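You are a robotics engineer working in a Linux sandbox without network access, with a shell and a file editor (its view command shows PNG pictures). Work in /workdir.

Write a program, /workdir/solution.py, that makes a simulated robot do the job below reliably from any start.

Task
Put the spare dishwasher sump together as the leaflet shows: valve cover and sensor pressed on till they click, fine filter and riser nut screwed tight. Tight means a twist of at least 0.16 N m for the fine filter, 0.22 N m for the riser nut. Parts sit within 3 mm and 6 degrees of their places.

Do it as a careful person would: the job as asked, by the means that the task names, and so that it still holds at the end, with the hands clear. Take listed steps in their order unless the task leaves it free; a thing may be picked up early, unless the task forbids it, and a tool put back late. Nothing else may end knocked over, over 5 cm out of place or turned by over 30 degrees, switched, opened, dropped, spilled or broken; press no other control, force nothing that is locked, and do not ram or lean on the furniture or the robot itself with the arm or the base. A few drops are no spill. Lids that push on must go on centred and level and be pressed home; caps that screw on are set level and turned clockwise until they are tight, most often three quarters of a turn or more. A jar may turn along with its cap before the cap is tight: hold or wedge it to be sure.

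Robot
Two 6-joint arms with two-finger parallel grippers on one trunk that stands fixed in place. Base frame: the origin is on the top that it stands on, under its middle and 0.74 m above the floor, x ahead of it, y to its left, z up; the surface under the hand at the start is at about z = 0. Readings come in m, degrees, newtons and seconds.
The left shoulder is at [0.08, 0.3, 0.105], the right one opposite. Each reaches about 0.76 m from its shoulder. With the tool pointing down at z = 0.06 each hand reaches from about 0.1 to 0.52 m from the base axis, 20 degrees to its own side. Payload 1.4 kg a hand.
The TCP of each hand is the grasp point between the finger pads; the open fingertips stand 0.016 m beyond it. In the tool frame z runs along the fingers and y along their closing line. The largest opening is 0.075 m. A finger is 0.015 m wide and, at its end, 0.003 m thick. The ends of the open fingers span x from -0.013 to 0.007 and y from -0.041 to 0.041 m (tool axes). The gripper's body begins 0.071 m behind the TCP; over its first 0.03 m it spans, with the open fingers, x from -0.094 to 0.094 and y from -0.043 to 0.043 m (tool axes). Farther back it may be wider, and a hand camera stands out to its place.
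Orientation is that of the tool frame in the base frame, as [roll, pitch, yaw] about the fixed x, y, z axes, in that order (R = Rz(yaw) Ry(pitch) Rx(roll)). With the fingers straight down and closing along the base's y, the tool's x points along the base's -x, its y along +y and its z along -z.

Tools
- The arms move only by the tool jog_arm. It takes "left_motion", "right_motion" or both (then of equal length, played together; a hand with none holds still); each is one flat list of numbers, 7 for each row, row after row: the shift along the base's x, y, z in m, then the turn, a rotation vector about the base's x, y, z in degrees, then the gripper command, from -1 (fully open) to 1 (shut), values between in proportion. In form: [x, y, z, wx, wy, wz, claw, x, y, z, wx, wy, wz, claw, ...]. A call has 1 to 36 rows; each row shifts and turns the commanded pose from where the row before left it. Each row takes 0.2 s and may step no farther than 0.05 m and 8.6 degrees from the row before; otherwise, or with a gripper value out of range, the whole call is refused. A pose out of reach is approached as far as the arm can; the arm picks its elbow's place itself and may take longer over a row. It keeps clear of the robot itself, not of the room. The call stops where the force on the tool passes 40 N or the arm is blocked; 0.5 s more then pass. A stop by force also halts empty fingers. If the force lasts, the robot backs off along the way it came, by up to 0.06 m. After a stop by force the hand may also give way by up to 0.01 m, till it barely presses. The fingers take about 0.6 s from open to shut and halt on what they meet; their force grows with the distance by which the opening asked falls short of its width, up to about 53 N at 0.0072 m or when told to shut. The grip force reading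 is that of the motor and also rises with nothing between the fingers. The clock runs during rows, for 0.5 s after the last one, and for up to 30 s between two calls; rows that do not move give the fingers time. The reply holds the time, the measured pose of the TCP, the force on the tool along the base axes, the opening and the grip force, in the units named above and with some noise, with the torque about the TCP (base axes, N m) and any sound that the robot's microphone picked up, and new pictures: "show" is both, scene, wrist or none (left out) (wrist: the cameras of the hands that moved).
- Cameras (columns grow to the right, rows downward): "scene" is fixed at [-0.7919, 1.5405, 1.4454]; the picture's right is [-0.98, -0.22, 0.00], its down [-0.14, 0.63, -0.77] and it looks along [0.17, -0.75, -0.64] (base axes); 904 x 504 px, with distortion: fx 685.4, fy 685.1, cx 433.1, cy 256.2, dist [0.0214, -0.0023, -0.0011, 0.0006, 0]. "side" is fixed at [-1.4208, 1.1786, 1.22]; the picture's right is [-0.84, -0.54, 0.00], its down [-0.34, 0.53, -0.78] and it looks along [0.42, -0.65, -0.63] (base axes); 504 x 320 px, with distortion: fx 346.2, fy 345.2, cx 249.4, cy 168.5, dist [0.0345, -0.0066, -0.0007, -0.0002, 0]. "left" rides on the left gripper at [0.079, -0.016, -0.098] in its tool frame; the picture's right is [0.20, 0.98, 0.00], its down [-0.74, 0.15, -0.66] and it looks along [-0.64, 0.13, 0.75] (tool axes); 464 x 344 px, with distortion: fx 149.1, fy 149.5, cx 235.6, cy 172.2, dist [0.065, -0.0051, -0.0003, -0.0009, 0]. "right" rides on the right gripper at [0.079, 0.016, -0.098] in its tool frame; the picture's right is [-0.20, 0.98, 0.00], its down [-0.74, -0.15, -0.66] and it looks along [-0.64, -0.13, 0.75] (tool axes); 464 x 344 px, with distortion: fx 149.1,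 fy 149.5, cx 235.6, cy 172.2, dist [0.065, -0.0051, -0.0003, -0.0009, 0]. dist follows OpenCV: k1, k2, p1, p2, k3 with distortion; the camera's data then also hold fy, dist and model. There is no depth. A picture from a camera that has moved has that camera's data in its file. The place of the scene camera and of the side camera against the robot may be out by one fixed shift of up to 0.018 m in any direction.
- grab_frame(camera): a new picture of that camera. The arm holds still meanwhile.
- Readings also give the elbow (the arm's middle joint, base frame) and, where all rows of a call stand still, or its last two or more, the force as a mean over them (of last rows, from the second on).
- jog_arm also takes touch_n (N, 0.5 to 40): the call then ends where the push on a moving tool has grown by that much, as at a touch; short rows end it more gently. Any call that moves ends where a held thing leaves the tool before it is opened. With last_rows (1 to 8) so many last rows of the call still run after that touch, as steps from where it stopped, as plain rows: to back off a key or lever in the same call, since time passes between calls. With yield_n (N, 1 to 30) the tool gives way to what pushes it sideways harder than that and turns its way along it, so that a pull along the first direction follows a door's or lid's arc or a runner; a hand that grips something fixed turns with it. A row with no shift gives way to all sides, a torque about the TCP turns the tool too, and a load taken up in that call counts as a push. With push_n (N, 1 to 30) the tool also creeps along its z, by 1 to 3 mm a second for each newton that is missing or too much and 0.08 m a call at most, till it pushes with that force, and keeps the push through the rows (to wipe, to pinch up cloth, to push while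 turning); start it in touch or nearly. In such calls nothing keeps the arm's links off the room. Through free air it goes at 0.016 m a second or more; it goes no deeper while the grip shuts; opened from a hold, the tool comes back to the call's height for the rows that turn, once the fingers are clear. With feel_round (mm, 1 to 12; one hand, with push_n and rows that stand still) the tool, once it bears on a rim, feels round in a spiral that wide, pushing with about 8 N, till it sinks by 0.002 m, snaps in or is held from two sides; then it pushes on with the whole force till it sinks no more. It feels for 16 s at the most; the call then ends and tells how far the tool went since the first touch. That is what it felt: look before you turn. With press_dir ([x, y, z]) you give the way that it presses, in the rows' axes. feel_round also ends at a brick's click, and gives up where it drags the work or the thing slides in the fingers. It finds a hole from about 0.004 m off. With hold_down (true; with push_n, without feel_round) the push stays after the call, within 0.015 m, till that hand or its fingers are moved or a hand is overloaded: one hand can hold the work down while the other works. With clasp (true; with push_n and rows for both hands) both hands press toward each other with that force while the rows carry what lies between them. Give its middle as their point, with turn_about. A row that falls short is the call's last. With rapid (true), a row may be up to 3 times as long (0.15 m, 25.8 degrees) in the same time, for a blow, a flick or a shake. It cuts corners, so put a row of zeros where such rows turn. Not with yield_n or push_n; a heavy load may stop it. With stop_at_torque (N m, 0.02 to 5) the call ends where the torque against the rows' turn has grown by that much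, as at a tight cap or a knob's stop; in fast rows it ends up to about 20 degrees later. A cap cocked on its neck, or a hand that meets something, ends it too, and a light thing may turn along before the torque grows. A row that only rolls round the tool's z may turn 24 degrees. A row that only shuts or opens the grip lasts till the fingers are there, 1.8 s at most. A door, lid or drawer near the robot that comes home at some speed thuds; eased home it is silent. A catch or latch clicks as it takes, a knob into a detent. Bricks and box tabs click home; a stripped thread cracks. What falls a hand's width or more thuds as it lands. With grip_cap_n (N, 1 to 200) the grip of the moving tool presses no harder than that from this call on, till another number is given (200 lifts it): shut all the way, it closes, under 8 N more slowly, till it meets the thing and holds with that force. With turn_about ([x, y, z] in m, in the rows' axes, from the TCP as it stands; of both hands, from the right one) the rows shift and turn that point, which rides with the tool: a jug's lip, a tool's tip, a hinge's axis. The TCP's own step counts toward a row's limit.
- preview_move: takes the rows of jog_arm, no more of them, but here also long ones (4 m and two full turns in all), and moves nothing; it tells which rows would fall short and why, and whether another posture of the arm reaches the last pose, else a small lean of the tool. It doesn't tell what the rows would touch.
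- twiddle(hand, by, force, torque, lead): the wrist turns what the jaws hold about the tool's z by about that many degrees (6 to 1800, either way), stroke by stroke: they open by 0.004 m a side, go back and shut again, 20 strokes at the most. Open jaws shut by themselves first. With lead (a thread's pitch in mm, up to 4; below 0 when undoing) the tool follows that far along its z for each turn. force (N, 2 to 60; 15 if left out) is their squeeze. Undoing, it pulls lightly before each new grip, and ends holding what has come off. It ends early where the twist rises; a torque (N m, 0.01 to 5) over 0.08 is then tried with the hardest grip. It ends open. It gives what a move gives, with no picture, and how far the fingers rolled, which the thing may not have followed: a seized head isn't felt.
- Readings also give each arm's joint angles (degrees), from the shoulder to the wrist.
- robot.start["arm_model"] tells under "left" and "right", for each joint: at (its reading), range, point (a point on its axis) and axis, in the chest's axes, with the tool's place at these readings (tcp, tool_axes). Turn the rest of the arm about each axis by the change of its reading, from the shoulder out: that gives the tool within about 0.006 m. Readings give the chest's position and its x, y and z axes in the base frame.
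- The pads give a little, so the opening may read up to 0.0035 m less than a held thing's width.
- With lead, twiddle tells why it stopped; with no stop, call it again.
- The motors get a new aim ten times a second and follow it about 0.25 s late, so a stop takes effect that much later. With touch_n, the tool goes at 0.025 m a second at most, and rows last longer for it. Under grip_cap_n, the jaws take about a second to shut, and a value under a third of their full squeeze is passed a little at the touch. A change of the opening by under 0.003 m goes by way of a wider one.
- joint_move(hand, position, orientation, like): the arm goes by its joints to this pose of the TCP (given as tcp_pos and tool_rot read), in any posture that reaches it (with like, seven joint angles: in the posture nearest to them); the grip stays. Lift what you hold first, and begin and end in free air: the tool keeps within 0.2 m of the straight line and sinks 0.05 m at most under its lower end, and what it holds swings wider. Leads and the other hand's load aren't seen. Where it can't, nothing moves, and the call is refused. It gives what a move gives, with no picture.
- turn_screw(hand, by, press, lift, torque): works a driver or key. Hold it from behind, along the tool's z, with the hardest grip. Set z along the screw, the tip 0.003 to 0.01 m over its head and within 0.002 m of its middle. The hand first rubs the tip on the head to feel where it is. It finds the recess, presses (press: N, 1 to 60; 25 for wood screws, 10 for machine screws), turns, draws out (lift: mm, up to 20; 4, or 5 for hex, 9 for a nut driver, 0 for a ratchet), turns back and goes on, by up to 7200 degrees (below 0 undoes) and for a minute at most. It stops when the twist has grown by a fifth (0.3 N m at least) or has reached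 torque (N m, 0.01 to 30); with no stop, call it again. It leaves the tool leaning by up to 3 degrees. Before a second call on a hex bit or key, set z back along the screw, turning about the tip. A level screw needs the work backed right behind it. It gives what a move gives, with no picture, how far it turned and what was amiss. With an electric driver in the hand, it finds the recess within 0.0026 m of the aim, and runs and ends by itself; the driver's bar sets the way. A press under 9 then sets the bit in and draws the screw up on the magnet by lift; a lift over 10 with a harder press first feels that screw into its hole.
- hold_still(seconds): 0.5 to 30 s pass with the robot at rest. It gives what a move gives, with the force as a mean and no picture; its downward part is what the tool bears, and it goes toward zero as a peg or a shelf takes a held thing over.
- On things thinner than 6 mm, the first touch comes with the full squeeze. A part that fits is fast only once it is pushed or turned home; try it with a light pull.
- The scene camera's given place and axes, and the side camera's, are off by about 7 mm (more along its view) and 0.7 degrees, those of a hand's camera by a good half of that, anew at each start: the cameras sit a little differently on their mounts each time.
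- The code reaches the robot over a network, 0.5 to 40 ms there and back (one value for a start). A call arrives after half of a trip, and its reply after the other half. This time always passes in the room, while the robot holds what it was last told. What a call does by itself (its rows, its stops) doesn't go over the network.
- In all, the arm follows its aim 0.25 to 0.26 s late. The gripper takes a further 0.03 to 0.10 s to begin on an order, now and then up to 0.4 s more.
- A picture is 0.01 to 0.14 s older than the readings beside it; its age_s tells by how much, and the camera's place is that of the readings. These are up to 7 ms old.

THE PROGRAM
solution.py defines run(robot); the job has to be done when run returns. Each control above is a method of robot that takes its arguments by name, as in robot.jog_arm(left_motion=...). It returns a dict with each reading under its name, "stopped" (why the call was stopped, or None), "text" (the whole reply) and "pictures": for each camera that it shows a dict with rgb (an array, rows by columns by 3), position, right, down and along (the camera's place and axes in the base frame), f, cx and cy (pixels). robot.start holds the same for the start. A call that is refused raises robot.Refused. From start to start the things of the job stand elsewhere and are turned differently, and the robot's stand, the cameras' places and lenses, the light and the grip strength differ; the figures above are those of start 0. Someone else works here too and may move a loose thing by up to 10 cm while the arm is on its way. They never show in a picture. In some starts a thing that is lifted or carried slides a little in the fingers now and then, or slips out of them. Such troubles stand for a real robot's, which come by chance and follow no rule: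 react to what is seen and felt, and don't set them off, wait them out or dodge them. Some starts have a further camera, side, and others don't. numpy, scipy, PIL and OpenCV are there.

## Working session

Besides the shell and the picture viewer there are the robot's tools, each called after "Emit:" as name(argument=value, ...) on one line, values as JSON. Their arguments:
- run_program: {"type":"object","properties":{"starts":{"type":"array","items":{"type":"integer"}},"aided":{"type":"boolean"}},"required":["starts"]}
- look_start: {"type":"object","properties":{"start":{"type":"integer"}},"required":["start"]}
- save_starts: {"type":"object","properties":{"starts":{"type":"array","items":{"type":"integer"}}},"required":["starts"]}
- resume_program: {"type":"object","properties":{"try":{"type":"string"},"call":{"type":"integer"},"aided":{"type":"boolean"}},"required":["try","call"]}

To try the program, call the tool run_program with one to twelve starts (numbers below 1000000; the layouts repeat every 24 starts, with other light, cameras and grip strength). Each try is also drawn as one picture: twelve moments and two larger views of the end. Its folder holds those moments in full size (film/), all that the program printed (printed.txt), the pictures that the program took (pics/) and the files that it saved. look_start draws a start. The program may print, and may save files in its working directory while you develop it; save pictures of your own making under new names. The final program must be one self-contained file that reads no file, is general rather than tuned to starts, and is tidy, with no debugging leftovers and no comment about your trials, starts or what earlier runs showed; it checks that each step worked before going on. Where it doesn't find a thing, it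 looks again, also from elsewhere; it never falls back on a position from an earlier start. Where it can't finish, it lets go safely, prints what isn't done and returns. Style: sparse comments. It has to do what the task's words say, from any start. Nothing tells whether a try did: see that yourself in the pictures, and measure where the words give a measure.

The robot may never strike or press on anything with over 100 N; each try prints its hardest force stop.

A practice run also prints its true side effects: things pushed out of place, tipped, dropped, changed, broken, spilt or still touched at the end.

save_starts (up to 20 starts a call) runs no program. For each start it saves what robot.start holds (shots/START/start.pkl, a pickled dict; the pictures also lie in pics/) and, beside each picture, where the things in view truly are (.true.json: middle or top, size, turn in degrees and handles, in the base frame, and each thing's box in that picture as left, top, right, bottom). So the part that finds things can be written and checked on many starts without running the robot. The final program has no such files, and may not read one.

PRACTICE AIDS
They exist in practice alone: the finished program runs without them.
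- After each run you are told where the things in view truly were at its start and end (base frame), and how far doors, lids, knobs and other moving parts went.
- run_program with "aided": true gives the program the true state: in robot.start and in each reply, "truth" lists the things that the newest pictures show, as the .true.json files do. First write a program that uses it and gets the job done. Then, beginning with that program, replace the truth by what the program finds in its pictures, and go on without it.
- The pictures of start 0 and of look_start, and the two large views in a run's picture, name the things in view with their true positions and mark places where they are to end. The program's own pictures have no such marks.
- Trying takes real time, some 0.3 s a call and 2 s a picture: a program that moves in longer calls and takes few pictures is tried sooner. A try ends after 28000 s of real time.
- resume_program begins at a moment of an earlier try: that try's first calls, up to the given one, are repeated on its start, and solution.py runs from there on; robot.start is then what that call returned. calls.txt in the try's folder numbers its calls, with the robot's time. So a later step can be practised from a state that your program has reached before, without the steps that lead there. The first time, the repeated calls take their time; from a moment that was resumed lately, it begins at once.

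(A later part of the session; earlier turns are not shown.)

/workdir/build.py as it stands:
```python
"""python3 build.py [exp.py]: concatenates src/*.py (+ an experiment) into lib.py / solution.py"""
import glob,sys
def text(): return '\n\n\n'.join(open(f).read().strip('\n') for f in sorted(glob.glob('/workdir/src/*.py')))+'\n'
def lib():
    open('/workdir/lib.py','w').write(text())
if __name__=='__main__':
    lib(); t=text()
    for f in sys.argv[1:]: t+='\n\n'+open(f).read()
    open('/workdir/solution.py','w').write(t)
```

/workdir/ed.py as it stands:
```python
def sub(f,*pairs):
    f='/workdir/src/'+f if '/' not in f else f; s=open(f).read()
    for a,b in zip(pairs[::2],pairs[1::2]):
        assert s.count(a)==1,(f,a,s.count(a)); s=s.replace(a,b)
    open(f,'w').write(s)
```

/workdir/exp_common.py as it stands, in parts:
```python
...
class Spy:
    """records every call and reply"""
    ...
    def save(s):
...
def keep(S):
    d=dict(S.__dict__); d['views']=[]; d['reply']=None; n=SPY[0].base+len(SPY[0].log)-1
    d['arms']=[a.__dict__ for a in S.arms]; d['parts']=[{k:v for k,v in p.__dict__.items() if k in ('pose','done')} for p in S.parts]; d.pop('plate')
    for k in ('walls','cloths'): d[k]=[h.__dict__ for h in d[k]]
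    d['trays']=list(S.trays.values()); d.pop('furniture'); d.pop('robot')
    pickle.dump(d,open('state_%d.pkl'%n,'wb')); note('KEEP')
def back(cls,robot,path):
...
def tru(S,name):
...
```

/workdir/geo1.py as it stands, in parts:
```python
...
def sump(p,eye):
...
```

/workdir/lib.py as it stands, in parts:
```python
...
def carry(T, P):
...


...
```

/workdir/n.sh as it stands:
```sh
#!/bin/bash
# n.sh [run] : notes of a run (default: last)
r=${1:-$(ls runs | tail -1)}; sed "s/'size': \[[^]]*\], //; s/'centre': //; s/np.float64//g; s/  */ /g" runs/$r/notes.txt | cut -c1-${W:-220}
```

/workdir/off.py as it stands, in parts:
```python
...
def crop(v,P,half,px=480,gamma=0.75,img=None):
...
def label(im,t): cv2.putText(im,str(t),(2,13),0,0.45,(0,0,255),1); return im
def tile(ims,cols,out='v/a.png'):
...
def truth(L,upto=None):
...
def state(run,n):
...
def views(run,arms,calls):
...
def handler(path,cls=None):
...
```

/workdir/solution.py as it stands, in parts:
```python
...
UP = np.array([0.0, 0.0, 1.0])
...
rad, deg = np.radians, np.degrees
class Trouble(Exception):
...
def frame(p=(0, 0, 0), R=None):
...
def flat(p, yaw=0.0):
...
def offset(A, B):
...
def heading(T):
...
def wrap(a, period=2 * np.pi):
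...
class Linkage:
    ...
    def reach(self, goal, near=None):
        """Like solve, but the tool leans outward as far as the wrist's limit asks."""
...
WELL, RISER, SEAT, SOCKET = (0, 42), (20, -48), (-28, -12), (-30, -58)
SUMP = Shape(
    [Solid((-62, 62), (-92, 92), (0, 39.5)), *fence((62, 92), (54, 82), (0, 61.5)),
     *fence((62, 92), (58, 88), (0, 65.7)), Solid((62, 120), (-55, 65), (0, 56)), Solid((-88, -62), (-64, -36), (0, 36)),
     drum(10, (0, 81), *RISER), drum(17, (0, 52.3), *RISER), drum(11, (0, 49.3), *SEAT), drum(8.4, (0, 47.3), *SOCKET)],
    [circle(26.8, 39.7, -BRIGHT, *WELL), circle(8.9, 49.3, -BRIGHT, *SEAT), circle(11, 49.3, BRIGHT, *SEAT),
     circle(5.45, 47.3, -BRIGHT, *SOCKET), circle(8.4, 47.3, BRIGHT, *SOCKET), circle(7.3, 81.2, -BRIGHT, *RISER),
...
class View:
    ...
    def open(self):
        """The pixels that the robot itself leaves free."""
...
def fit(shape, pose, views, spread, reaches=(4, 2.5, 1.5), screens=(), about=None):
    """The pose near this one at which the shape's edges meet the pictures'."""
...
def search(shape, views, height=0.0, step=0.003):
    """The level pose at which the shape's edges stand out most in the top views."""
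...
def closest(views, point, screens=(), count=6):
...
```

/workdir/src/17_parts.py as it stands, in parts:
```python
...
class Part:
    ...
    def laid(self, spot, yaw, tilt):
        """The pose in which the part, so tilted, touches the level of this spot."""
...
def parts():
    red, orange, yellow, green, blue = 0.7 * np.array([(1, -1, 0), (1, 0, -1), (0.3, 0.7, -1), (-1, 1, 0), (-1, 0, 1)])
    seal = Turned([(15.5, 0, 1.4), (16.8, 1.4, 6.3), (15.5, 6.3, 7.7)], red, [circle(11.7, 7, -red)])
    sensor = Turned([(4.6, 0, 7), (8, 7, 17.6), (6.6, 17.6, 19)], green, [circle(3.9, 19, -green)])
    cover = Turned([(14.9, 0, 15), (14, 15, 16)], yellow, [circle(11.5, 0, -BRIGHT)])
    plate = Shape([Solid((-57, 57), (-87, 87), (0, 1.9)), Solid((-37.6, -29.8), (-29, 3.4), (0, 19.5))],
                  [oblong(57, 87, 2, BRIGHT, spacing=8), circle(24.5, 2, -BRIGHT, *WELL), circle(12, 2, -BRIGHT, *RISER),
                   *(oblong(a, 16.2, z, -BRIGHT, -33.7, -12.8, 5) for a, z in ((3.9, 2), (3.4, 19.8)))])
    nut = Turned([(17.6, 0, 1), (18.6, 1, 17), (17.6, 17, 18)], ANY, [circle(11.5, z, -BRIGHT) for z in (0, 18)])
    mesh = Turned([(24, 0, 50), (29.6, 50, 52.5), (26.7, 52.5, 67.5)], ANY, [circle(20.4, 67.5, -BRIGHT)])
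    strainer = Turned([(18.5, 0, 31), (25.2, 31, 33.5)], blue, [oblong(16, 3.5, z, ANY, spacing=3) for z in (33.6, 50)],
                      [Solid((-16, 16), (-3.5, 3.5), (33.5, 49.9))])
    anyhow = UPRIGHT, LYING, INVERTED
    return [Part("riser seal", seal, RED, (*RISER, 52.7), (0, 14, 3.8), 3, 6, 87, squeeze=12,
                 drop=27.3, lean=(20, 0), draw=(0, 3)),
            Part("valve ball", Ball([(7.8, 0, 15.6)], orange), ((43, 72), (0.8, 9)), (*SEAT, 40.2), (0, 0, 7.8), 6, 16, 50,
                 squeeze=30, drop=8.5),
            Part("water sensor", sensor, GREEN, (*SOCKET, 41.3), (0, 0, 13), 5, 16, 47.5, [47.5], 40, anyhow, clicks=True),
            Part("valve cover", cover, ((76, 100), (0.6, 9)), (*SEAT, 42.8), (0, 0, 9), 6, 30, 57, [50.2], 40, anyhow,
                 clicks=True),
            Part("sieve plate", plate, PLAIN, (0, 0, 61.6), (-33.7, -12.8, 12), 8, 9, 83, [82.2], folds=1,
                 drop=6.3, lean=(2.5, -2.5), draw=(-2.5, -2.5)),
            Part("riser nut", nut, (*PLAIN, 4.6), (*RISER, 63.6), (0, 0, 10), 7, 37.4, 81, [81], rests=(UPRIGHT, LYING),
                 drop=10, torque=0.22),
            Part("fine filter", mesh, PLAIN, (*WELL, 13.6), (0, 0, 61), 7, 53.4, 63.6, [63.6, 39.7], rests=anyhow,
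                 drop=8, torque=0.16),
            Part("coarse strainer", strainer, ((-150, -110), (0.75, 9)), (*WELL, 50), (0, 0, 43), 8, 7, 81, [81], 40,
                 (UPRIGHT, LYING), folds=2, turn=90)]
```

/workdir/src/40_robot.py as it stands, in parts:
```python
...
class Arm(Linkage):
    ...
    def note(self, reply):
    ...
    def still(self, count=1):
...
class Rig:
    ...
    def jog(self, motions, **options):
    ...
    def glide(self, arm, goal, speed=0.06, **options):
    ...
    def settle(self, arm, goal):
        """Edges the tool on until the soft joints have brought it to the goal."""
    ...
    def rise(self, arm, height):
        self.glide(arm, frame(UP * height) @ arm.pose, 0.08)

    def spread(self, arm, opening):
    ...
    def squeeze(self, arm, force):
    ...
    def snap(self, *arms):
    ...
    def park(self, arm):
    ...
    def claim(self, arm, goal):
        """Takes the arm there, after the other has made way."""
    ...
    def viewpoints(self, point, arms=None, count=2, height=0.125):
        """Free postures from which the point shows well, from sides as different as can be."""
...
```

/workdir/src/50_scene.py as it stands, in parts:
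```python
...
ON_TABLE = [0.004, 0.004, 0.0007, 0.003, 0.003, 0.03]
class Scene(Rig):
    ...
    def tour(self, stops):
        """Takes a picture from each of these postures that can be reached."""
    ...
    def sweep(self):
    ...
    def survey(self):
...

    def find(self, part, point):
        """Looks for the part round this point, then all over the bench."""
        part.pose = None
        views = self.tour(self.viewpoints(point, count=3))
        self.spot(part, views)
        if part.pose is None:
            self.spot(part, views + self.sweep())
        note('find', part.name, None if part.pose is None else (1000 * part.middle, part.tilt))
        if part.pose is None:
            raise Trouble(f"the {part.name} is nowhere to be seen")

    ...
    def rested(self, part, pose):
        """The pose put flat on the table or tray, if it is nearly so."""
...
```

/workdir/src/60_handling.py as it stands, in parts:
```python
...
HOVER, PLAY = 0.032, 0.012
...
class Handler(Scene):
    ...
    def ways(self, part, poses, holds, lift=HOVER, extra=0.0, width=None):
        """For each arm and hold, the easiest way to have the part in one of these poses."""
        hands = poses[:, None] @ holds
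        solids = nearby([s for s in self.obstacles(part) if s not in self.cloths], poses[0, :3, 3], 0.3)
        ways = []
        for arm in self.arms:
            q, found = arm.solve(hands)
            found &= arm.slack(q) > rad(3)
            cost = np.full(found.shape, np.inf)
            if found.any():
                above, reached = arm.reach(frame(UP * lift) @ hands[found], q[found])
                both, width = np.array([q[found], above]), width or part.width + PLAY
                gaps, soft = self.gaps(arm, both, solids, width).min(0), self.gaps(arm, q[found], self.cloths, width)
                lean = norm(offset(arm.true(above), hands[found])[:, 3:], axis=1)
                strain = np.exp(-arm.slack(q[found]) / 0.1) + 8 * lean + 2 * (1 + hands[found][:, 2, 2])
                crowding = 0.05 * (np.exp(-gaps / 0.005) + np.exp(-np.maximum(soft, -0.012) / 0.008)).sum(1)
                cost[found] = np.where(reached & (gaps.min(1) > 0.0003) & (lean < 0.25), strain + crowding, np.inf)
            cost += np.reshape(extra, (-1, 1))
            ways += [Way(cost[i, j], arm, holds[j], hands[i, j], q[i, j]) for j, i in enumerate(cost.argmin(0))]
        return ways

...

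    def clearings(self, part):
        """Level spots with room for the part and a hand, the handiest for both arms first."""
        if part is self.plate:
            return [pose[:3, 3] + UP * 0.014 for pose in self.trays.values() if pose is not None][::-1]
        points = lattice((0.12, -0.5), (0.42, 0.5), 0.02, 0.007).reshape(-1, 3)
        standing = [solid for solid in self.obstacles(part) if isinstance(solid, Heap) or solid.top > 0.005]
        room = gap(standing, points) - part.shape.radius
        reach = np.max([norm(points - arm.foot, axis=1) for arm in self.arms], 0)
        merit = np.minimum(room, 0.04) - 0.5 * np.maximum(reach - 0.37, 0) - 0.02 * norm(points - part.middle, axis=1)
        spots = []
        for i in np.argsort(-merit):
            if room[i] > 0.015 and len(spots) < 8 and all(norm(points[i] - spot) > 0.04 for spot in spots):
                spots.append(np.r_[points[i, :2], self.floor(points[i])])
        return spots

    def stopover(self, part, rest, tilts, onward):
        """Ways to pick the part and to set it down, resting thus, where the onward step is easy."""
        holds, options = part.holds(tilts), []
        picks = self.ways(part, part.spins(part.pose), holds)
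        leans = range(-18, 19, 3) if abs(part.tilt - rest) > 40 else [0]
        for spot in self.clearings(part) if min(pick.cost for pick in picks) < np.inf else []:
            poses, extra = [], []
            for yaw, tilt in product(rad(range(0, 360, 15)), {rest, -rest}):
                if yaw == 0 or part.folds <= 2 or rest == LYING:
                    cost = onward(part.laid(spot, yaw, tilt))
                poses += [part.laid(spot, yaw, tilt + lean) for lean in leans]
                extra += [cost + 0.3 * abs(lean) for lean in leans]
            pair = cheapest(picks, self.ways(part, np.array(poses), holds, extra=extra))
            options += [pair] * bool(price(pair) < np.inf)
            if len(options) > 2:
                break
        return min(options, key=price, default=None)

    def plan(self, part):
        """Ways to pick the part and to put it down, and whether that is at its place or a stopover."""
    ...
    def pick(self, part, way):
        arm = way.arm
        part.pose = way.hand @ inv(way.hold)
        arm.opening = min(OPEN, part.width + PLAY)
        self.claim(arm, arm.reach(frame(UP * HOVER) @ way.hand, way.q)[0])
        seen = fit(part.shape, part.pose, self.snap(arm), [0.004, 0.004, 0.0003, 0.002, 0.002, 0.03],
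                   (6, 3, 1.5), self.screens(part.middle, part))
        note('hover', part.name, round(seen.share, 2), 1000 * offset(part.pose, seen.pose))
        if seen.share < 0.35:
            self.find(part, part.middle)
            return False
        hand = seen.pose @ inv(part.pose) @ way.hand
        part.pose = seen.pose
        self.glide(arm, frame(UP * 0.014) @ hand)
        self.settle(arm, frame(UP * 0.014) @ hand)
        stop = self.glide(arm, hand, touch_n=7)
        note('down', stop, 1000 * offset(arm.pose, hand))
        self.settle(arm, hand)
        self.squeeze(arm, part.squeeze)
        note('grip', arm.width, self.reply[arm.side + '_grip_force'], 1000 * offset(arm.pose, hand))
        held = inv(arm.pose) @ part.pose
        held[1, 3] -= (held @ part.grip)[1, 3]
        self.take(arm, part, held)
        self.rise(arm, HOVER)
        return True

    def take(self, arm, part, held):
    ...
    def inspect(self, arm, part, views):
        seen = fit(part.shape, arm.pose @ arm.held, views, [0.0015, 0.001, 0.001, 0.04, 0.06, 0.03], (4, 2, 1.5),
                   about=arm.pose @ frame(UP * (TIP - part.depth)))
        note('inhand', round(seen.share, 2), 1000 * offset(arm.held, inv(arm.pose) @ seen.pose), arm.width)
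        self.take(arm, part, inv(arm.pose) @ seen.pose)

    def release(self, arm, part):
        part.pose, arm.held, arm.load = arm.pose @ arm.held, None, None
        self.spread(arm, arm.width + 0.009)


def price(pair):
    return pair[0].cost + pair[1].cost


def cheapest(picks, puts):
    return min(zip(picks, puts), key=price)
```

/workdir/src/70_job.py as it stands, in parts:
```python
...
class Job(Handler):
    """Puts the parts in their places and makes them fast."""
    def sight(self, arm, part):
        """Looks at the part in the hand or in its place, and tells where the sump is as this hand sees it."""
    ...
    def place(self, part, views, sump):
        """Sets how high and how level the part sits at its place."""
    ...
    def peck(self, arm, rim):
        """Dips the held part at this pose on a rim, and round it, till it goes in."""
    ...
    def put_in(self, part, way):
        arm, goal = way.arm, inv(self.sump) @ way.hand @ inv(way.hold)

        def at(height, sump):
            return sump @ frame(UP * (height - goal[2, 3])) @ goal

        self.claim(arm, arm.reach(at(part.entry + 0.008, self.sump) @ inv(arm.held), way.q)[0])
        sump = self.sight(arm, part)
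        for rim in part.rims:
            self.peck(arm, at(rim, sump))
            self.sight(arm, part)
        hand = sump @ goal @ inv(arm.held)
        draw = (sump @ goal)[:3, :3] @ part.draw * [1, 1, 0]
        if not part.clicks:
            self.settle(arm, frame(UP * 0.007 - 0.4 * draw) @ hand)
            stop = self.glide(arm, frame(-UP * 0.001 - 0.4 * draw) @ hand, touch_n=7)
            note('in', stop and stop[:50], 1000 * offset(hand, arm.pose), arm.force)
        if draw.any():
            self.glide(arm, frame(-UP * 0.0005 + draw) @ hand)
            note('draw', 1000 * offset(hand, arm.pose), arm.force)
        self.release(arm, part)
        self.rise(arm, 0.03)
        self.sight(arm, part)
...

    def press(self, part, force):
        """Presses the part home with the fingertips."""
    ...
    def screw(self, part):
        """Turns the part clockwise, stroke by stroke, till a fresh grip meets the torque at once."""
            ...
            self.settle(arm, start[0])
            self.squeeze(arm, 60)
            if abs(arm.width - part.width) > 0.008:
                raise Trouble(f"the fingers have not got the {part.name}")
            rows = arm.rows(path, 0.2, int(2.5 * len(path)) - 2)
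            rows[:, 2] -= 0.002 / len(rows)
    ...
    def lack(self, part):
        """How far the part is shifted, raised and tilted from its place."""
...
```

Emit:
resume_program(try="021_start24", call=288, aided=true)

```text
start 24: the program ran to its end; ended at 676 s after 122 calls; force stops 0; side effects: none; picture: runs/022_start24/film.png
truly, at the start (base frame, m): spare sump unit middle [0.319, 0.159, 0.041], turned -91.0 degrees; riser seal middle [0.207, 0.387, 0.016], turned -81.0 degrees; sieve plate middle [0.227, 0.458, 0.025], turned 161.0 degrees; coarse strainer middle [0.376, -0.162, 0.029], turned 140.0 degrees; valve cover middle [0.31, -0.104, 0.012], turned 136.0 degrees; water sensor middle [0.107, -0.017, 0.01], turned -61.0 degrees; fine filter middle [0.303, -0.259, 0.034], turned -104.0 degrees; riser nut middle [0.281, -0.165, 0.013], turned 38.0 degrees; red tea towel middle [0.35, -0.327, 0.02], its own corners [[0.226, -0.326, 0.001], [0.316, -0.373, 0.001], [0.474, -0.258, 0.001], [0.396, -0.364, 0.02]], 19% lying open; blue parts tray middle [0.284, 0.399, 0.008], turned -81.0 degrees; beige parts tray middle [0.309, -0.091, 0.007], turned -88.0 degrees; sump leaflet middle [0.61, 0.17, 0.133], turned -91.0 degrees; linen box middle [0.311, 0.156, -0.137], turned 0.0 degrees; green glass cloth middle [0.303, 0.647, 0.022], its own corners [[0.358, 0.699, 0.007], [0.318, 0.6, 0.001], [0.367, 0.617, 0.032], [0.238, 0.773, 0.001]], 25% lying open; new impeller middle [0.361, 0.316, -0.3], turned -90.0 degrees; axle cap middle [0.351, -0.222, -0.301], turned -90.0 degrees
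truly, at the end (base frame, m): spare sump unit middle [0.319, 0.159, 0.041], turned -91.0 degrees; sieve plate middle [0.301, 0.159, 0.072], turned -92.0 degrees; coarse strainer middle [0.302, 0.201, 0.077], turned -91.0 degrees; fine filter middle [0.302, 0.202, 0.048], turned 80.0 degrees; riser nut middle [0.32, 0.111, 0.073], turned 52.0 degrees; blue parts tray middle [0.284, 0.398, 0.008], turned -81.0 degrees; red tea towel middle [0.35, -0.327, 0.02], its own corners [[0.226, -0.326, 0.001], [0.316, -0.373, 0.001], [0.474, -0.258, 0.001], [0.396, -0.364, 0.02]], 19% lying open; linen box middle [0.311, 0.156, -0.137], turned 0.0 degrees; sump leaflet middle [0.61, 0.17, 0.133], turned -91.0 degrees; beige parts tray middle [0.309, -0.091, 0.007], turned -88.0 degrees; drain pump motor middle [0.361, 0.156, -0.271], turned -90.0 degrees
```

```bash
cd /workdir && ./n.sh
```

```text
295 stroke 0.0364 1 [0.4 0.3 0.3] [ 2.2 -1.3 0.4] [16. 29. -7.] stopped in row 3 (left hand): the torque 
300 stroke 0.0366 1 [-0.4 0.1 0.1] [ 0.2 -0.3 0.2] [ 0. 4. -8.] stopped in row 3 (left hand): the torque 
303 sump 0.92 [-0.3 -0.3 0.3 -0. 0.8 0. ] {[0.32, 0.111, 0.073], 'tilt': 0}
303 place riser nut 0.82 [ 0. -0.4 0.8 16. -24.7 -0. ]
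303 True
303 KEEP
306 hover fine filter 0.82 [-0.5 1. -0.1 0.1 -0. -0. ]
312 down None [ 1.5 0.1 -2.6 1. 5.1 2.4]
314 grip 0.0526 53.2 [ 0.2 -0.7 1. -4.2 -1.9 -1.5]
316 inhand 0.81 [ 0.9 -1.4 0.6 26. 3.3 -0.5] 0.0526
318 inhand 0.89 [ -0.1 0.7 -0.6 -11.6 -5.9 0. ] 0.0526
319 setdown None [-0.5 0.4 0.2 -2.1 0.1 -1.9]
322 {[0.118, -0.056, 0.034], 'tilt': 0} [119.5 -59.7 34. ]
325 hover fine filter 0.91 [-2. -0.2 -0.2 0.9 -1.1 0.5]
331 down None [-0.7 0.4 -3.2 5.5 1.6 -1.7]
333 grip 0.0526 53 [ 0.4 -0.2 0.4 2.1 0.9 -0.1]
335 inhand 0.93 [ -0.7 0.4 0.3 -5.4 -11.2 -0.1] 0.0526
335 KEEP
337 inhand 0.79 [ 0.1 1.1 0. -12.6 1.8 -0.2] 0.0526
337 sump 0.91 [ 0.2 -0. 0.1 0.4 0.8 -0.2] {[0.302, 0.201, 0.109], 'tilt': 1}
339 peck [ 0.8 -0.7 4.1 1.2 1. 1.4] [ 1.4 -0.4 1.7]
340 inhand 0.85 [ 0.8 -0.8 -0.4 11.7 7.7 -0.1] 0.0526
340 sump 0.91 [0.2 0.2 0.2 0.9 1. 1.5] {[0.302, 0.202, 0.094], 'tilt': 1}
346 peck [ 0.4 0.2 5. -1.3 -2.3 0.7] [ 1.3 -0.1 -0.2]
347 inhand 0.78 [ 1.6 -0.6 -0.8 8.3 16.1 0.1] 0.0526
347 sump 0.92 [-0.4 -0.1 0.2 1. 1.4 -3.6] {[0.303, 0.202, 0.069], 'tilt': 0}
350 in None [-0.8 -0.5 -1. -0. -0.4 -0.4] [ 1.1 -0.6 0.1]
353 sump 0.93 [-0.1 0.2 -0. 0.3 0.9 0.7] {[0.302, 0.202, 0.051], 'tilt': 0}
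353 place fine filter 0.8 [-0.8 -0. 4.6 14. 5.2 0. ]
353 KEEP
360 stroke 0.0528 118 [ 0.6 0.5 -2.3] [-2.8 0.2 -1.2] [ 25. -49. 3.] 
365 stroke 0.0522 56 [ 0.2 -0.1 -1.2] [0.5 1. 1. ] [-29. 4. -15.] stopped in row 17 (left hand): the torqu 
370 stroke 0.0528 1 [-0. -0.3 -0.1] [ 0. 1.5 -0.7] [-14. -17. -14.] stopped in row 3 (left hand): the torque 
373 sump 0.93 [-0.3 -0.4 0.1 -0. 0.4 -1.3] {[0.302, 0.202, 0.048], 'tilt': 0}
373 place fine filter 0.82 [-0.5 -0.1 1.6 12.5 5.3 -0. ]
373 True
373 KEEP
376 hover coarse strainer 0.79 [-0.2 0. 0. 0.2 -0.2 -1.2]
378 down None [-0.3 -1.3 -0.2 1.5 6.1 -3.4]
380 grip 0.007 41.3 [ 0.4 -0.1 1.2 3.7 -4.5 2.4]
382 inhand 0.83 [-0.5 -0.4 0. 17.4 -9.5 -3.7] 0.007
384 inhand 0.85 [ 0.4 -0.1 0.3 1.9 20.3 -8.3] 0.007
385 setdown None [-0.3 0.2 0.6 0. -4.8 6. ]
388 {[0.138, 0.044, 0.025], 'tilt': 0} [139.8 40.2 25.6]
391 hover coarse strainer 0.7 [ -0.3 -0.6 -0.2 0.7 0.2 -32.7]
395 down None [-0.6 1.7 -0.2 4. 1.1 6.3]
398 grip 0.007 44.1 [-0.6 0.7 0.2 4. 1. 1. ]
400 inhand 0.86 [-0.2 -0.1 0.7 5.1 18.4 7.1] 0.007
400 KEEP
402 inhand 0.88 [ 0. -0.2 0.3 6.2 4.8 2.7] 0.007
402 sump 0.93 [ 0.5 -0. 0.3 -0.7 0.3 -1.5] {[0.301, 0.202, 0.117], 'tilt': 1}
404 peck [-0.3 0.4 4.4 -0.1 2. 4.3] [-0.6 0. 0.6]
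405 inhand 0.89 [-0.2 0.2 0.2 -3.4 -2.1 3.3] 0.007
405 sump 0.94 [ 0.6 0.3 0.2 -0.6 0.1 -1.9] {[0.303, 0.201, 0.103], 'tilt': 2}
407 in stopped in row 1 (left hand): the force on the too [-0.3 0.6 2. -3.7 -0.1 -0.6] [ 1.9 -0.6 1.2]
410 sump 0.93 [ 0.6 0.3 0.2 -0. 0.5 0.2] {[0.302, 0.201, 0.077], 'tilt': 0}
410 place coarse strainer 0.79 [-0.3 -0.2 1.3 32.3 12.6 10.9]
410 KEEP
```

View /workdir/runs/022_start24/film.png

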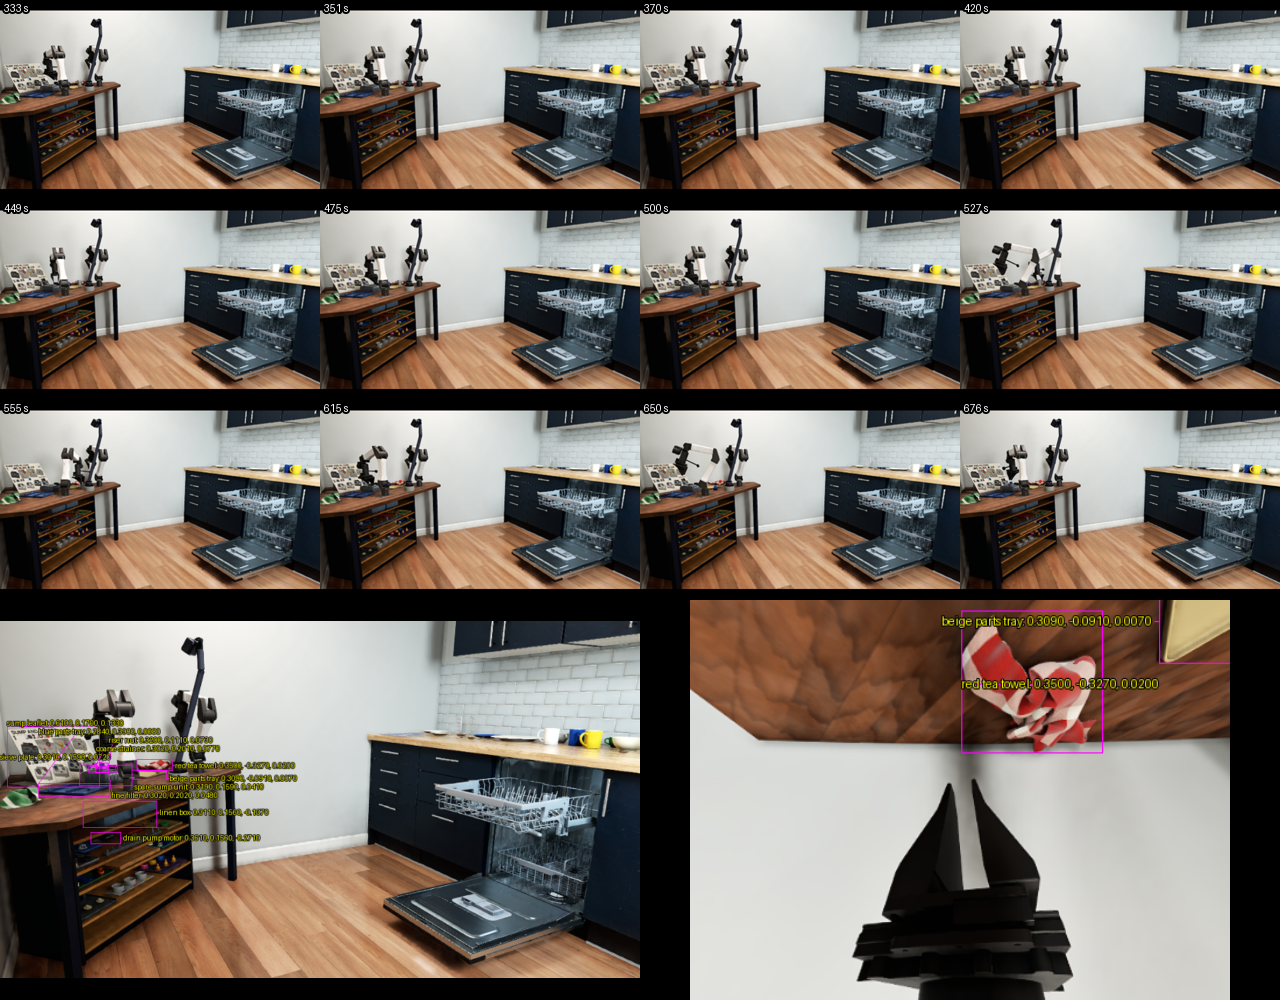

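```bash
cd /workdir && cat > t14.py <<'E'
from off import *
d,arms=state('022_start24',410)
V=views('022_start24',arms,[337,340,347,353,373,402,405,410])
tile([label(crop(v,carry(d['sump'],[0,0.042,0.07]),0.055,340)[0],v.i) for v in V],4)
for v in V[3:]:
    for n in ('fine filter','coarse strainer'):
        if n in v.truth: print(v.i,n,v.truth[n]['centre'],v.truth[n]['foot_top_z'],v.truth[n]['size'])
E
python3 t14.py; ls runs/022_start24; cat runs/022_start24/printed.txt | head
```

```text
353 fine filter [0.302, 0.202, 0.051] [0.017, 0.085] [0.059, 0.059, 0.068]
353 coarse strainer [0.376, -0.162, 0.029] [0.004, 0.054] [0.05, 0.05, 0.05]
373 fine filter [0.302, 0.202, 0.048] [0.014, 0.082] [0.059, 0.059, 0.068]
373 coarse strainer [0.376, -0.162, 0.029] [0.004, 0.054] [0.05, 0.05, 0.05]
402 fine filter [0.302, 0.202, 0.048] [0.014, 0.082] [0.059, 0.059, 0.068]
402 coarse strainer [0.301, 0.202, 0.117] [0.092, 0.143] [0.05, 0.05, 0.05]
405 fine filter [0.302, 0.202, 0.048] [0.014, 0.082] [0.059, 0.059, 0.068]
405 coarse strainer [0.303, 0.201, 0.103] [0.077, 0.129] [0.05, 0.05, 0.05]
410 fine filter [0.302, 0.202, 0.048] [0.014, 0.082] [0.059, 0.059, 0.068]
410 coarse strainer [0.302, 0.201, 0.077] [0.052, 0.102] [0.05, 0.05, 0.05]
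base.txt
calls.pkl
calls.txt
film
film.png
log.pkl
notes.txt
pics
printed.txt
solution.py
state_303.pkl
state_335.pkl
state_353.pkl
state_373.pkl
state_400.pkl
state_410.pkl
```

View /workdir/v/a.png

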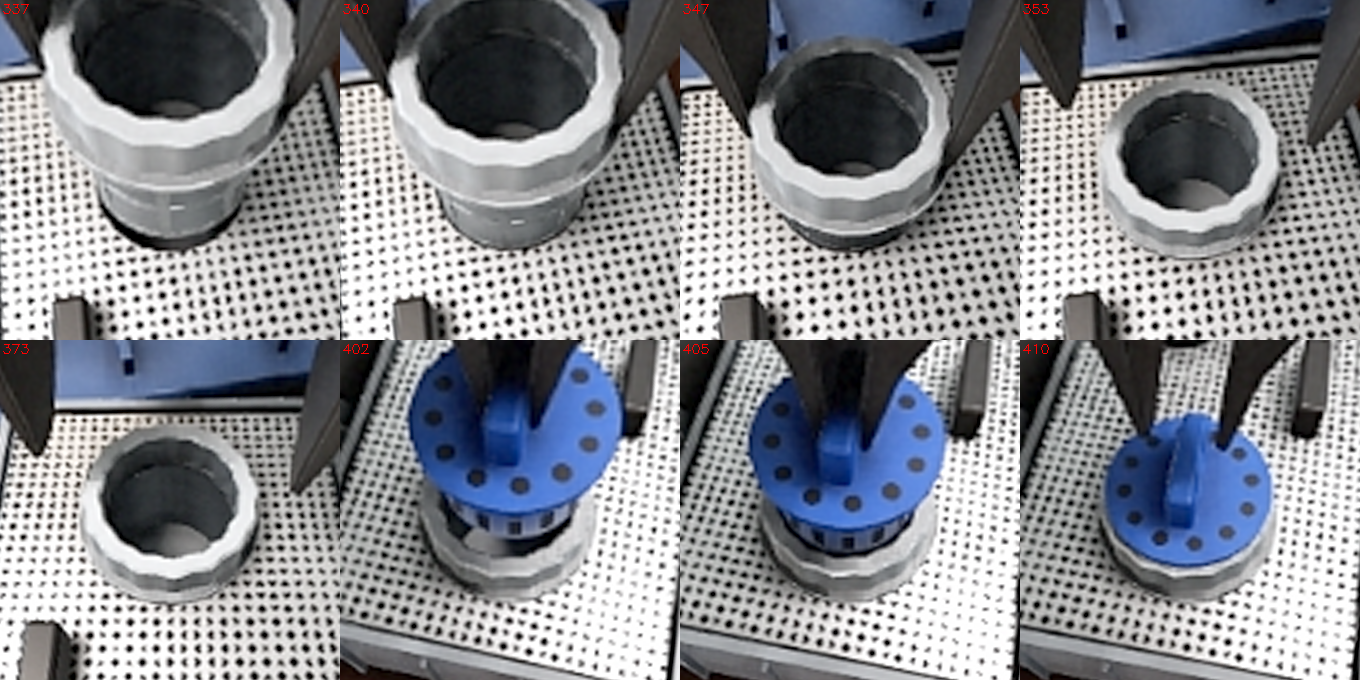

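```bash
cd /workdir
grep -h " grip \| down " runs/019_start24/notes.txt runs/020_start24/notes.txt | cut -c1-150; grep -h "place\|press" runs/019_start24/notes.txt runs/020_start24/notes.txt | sed 's/  */ /g' | cut -c1-170
```

```text
52 down stopped in row 2 (left hand): the force on the tool changed by as much as was asked; the commanded pose now lies on the row's line, as far alo
55 grip 0.0072 35.9 [-1.5 -0.6 -1.  -5.1 13.7  4.2]
83 down None [-0.9  0.9 -2.1 -0.7  2.9  1.3]
85 grip 0.0144 28.8 [ 0.9 -0.7  0.8 -2.   1.6 -2.2]
101 down None [ 1.2  0.3  0.6 -4.4 -7.   3.8]
103 grip 0.0146 38 [ 0.2  0.2  1.3 -5.2  0.2 -1.4]
130 down None [ 1.8  1.2 -0.4  4.4 -2.7  6. ]
135 grip 0.0284 37 [-0.  -0.1 -1.6  1.2  3.7 -0.9]
164 down None [-1.  -1.7 -3.3 -6.4  5.2 -4.2]
167 grip 0.0094 53.2 [-0.5 -0.1  0.3 -0.8  1.3  0.8]
200 down None [ 0.1  0.2 -0.8  2.5  2.5 -2. ]
201 grip 0.0362 53.4 [ 0.3  0.2 -0.3  1.3  1.2 -3.8]
69 place riser seal 0.99 [ 0.2 -0.2 20.8 4.4 -191.6 0.1]
74 press [-0.6 -0.2 1.6 -1.5 -1.1 -4.9] [ 2. -1.5 0. ] 
76 place riser seal 0.82 [ -0.2 0.6 7. -203.6 -8.1 -0. ]
97 place valve ball 1 [ -0.3 -0.2 1.9 33.3 -50. -0. ]
116 place water sensor 0.87 [ 0.5 0.2 0.8 3.4 10.8 -0. ]
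120 press [ 0.6 -0.3 -2. -13.1 -2.2 7.2] [ 1.3 -0.2 10.8] snap
122 place water sensor 0.93 [ 0.2 0.5 -1.3 -6. 9.3 0. ]
148 place valve cover 0.93 [ 0.3 -0.1 1.4 13.6 1.5 -0. ]
155 press [ 0.4 -1.1 -0.9 -11.1 -9.2 -3.3] [1.2 0.5 9.7] snapsnap
157 place valve cover 0.9 [ 0.3 0.4 -0.4 -11.8 8.9 0. ]
182 place sieve plate 0.73 [-0.2 -0.1 0.3 10.6 13.7 -0.6]
217 place riser nut 0.82 [ 0.4 -0. 8.9 17.3 -25.6 0.2]
```

```bash
cd /workdir && python3 - <<'E'
from ed import sub
sub('17_parts.py',"(*WELL, 13.6), (0, 0, 61), 7, 53.4, 63.6, [63.6, 39.7], rests=anyhow,\n                 drop=8,","(*WELL, 14.3), (0, 0, 61), 7, 53.4, 63.6, [63.6, 39.7], rests=anyhow,\n                 drop=3,",
"(*WELL, 50), (0, 0, 43), 8, 7, 81, [81], 40,","(*WELL, 51.3), (0, 0, 43), 8, 7, 82, [82], 40,")
sub('60_handling.py',
"def clearings(self, part):","def clearings(self, part, near):",
"norm(points - part.middle, axis=1)","norm(points - near, axis=1)",
"for spot in self.clearings(part) if","for spot in self.clearings(part, part.middle) if",
"""        self.settle(arm, hand)
        self.squeeze(arm, part.squeeze)
""","""        self.settle(arm, hand)
        if offset(hand, arm.pose)[2] > 0.005:
            raise Trouble("the fingers came down on something")
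        self.grasp(arm, part, part.squeeze)
""",
"""        self.rise(arm, HOVER)
        return True
""","""        if self.rise(arm, HOVER):
            raise Trouble("it did not come along")
        self.inspect(arm, part, self.snap(arm))
        return True

    def grasp(self, arm, part, force):
        self.squeeze(arm, force)
        if not 0.6 < arm.width / part.width < 1.1 + 0.003 / part.width:
            raise Trouble("the fingers missed it")
""",
"""        self.take(arm, part, inv(arm.pose) @ seen.pose)
""","""        if seen.share < 0.4 or arm.width < 0.4 * part.width:
            raise Trouble("it has slipped in the fingers")
        self.take(arm, part, inv(arm.pose) @ seen.pose)
""",
"""        self.spread(arm, arm.width + 0.009)
""","""        self.spread(arm, arm.width + 0.009)

    def set_down(self, part, way, check=True):
        arm, pose = way.arm, way.hand @ inv(way.hold)
        self.claim(arm, arm.reach(frame(UP * HOVER) @ way.hand, way.q)[0])
        if check:
            self.inspect(arm, part, self.snap(arm))
        hand = pose @ inv(arm.held)
        self.glide(arm, frame(UP * 0.012) @ hand)
        stop = self.glide(arm, frame(-UP * 0.0015) @ hand, touch_n=7)
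        note('setdown', stop and stop[:40], 1000 * offset(hand, arm.pose), part.name, tru(self, part.name))
        self.release(arm, part)
        self.rise(arm, HOVER)
        if check and part.tilt < 3:
            part.pose = self.rested(part, part.pose)
        else:
            self.find(part, part.middle)

    def lay_aside(self, arm, part):
        \"\"\"Sets the held part down wherever there is room for it.\"\"\"
        tilts = [(way * rest + lean, 0.2 * abs(lean)) for rest in part.rests for way in (-1, 1) for lean in range(-18, 19, 6)]
        stances = [(yaw, *tilt) for tilt in set(tilts) for yaw in rad(range(0, 360, 15))]
        for spot in self.clearings(part, arm.pose[:3, 3]):
            poses = np.array([part.laid(spot, yaw, tilt) for yaw, tilt, _ in stances])
            way = self.ways(part, poses, inv(arm.held)[None], extra=[cost for *_, cost in stances])[self.arms.index(arm)]
            if way.cost < np.inf:
                return self.set_down(part, way, False)
        raise Trouble(f"there is no room to set the {part.name} down")
""")
sub('40_robot.py',"        self.glide(arm, frame(UP * height) @ arm.pose, 0.08)","        return self.glide(arm, frame(UP * height) @ arm.pose, 0.08)",
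"""            for arm in self.arms:
                arm.note(self.reply)
""","""            for arm in self.arms:
                arm.note(self.reply)
            if self.reply["stopped"] and not options: note('STOP', self.reply["stopped"])
""")
sub('50_scene.py',"""    def find(self, part, point):""","""    def find_sump(self):
        \"\"\"Looks where the sump is now; what is fitted goes with it.\"\"\"
        fitted = [part for part in self.parts if part.done]
        screens = [solid for part in fitted for solid in part.shape.at(part.pose)]
        views = self.tour(self.viewpoints(self.sump[:3, 3] + 0.05 * UP, height=0.14))
        seen = fit(SUMP, self.sump, views, ON_TABLE, screens=screens)
        if seen.share < 0.5:
            views += self.sweep()
            pose = search(SUMP, views)
            pose = flat(pose[:3, 3], heading(self.sump) + wrap(heading(pose) - heading(self.sump), np.pi))
            seen = fit(SUMP, pose, closest(views, pose[:3, 3] + 0.05 * UP, count=10), ON_TABLE)
        note('find_sump', round(seen.share, 2), 1000 * offset(self.sump, seen.pose))
        for part in fitted:
            part.pose = seen.pose @ inv(self.sump) @ part.pose
        self.sump = seen.pose

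    def find(self, part, point):""")
s=open('src/70_job.py').read()
s=s.replace("""            self.squeeze(arm, 60)
            if abs(arm.width - part.width) > 0.008:
                raise Trouble(f"the fingers have not got the {part.name}")
""","""            self.grasp(arm, part, 60)
""").replace("""            self.peck(arm, at(rim, sump))
            self.sight(arm, part)
""","""            self.peck(arm, at(rim, sump))
""").replace("""        self.sight(arm, part)
        return arm
""","""        self.sight(arm, part)
""")
s+='''
    def seated(self, part):
        x, y, rise, tilt = self.lack(part)
        return np.hypot(x, y) < 0.003 and abs(rise) < 0.0028 and (tilt < rad(6) or isinstance(part.shape, Ball))

    def engaged(self, part):
        x, y, rise, tilt = self.lack(part)
        highest = part.entry - part.home[2, 3] - 0.005
        return np.hypot(x, y) < 0.008 and -0.004 < rise < highest and tilt < (0.13 if part.torque else 0.6)

    def fasten(self, part):
        """Makes the part fast in its place, and tells whether it now sits as it should."""
        if part.torque:
            return self.screw(part) and self.seated(part)
        if part.clicks:
            for force in (12, 17, 24):
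                self.press(part, force)
                if "snap" in self.heard or not self.engaged(part):
                    break
        elif part is self.parts[0]:
            for _ in range(3):
                if self.engaged(part) and not self.seated(part):
                    self.press(part, 0)
        return self.seated(part)

    def advance(self, part):
        """Takes the next step with the part, and tells whether it is fitted."""
        if self.seated(part) or self.engaged(part):
            if self.fasten(part):
                return True
            if part.torque:
                raise Trouble("it does not screw home")
        pick, put, final = self.plan(part)
        self.heard = ""
        if self.pick(part, pick):
            (self.put_in if final else self.set_down)(part, put)
        return False

    def let_go(self, part):
        """Empties both hands and lifts them; tells where the part was last."""
        point = self.sump[:3, 3] if part.pose is None else part.middle
        for arm in self.arms:
            if arm.held is not None:
                self.jog({arm: arm.still(4)})
                point = arm.pose[:3, 3]
                if arm.width > 0.002:
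                    self.lay_aside(arm, part)
                    return None
                arm.held = arm.load = None
            if arm.opening == 0:
                self.spread(arm, arm.width + 0.009)
        return point

    def recover(self, part):
        point = self.let_go(part)
        self.find_sump()
        if point is not None:
            self.find(part, point)

    def install(self, part):
        troubles, astray = 0, part.pose is None
        for _ in range(20):
            try:
                if astray:
                    self.recover(part)
                astray, part.done = False, self.advance(part)
            except Trouble as trouble:
                print(f"{part.name}: {trouble}")
                note('TROUBLE', part.name, trouble)
                troubles, astray = troubles + 1, True
            if part.done:
                return
            if troubles > 5:
                break
        self.let_go(part)
        raise Trouble(f"the {part.name} could not be fitted")


def run(robot):
    job = Job(robot)
    try:
        job.survey()
        for part in job.parts:
            job.install(part)
    except (Trouble, robot.Refused) as trouble:
        print(f"Stopped: {trouble}")
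    for arm in job.arms:
        try:
            job.park(arm)
        except (Trouble, robot.Refused) as trouble:
            print(f"The {arm.side} arm is not parked: {trouble}")
    left = [part.name for part in job.parts if not part.done]
    print("Not done: " + ", ".join(left) if left else "The sump is assembled.")
'''
open('src/70_job.py','w').write(s)
E
cat > exp_run.py <<'E'
_run,_advance,_recover,_Job=run,Job.advance,Job.recover,Job
def _adv(S,part):
    keep(S); return _advance(S,part)
def _rec(S,part):
    keep(S); return _recover(S,part)
Job.advance,Job.recover=_adv,_rec
RESUME=None
def run(robot):
    global Job
    robot=Spy(robot); t0=time.time()
    try:
        if RESUME:
            S=back(_Job,robot,RESUME); S.survey=lambda: None; inst=S.install; S.install=lambda p: p.done or inst(p); Job=lambda r: S
        _run(robot)
    except Exception: print(traceback.format_exc())
    finally: note('END',round(time.time()-t0),round(time.process_time())); robot.save()
E
sed -i "s/d.pop('furniture'); d.pop('robot')/d.pop('furniture'); d.pop('robot'); d.pop('survey',0); d.pop('install',0)/" exp_common.py
cat > mk.sh <<'E'
#!/bin/bash
# mk.sh [run call] : dev build of the whole program, optionally resuming
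python3 build.py exp_common.py exp_run.py
[ -n "$1" ] && sed -i "s#^RESUME=None#RESUME='/workdir/runs/$1/state_$2.pkl'#" solution.py
python3 -m py_compile solution.py
E
chmod +x mk.sh; ./mk.sh
cat > t15.py <<'E'
from off import *
_lib.note=lambda *a: print(*a)
S=handler('runs/019_start24/state_69.pkl',Job)
d,arms=state('019_start24',69)
for c in (69,76):
    V=views('019_start24',arms,[c]); print(V[0].truth['riser seal']['foot_top_z'],V[0].truth['riser seal']['tilt'])
    S.place(S.parts[0],V,fit(SUMP,S.sump,V,ON_TABLE,(4,2,1.5)).pose)
E
sed -i 's/^from off import \*/from off import *\nimport lib as _lib/' t15.py; python3 t15.py
```

```text
[0.068, 0.088] 14
place riser seal 1.0 [   0.1   -0.3   20.7    5.6 -178.9    2.9]
[0.053, 0.062] 0
place riser seal 0.8 [-0.2  0.2  2.3 -5.9 -3.   0. ]
```

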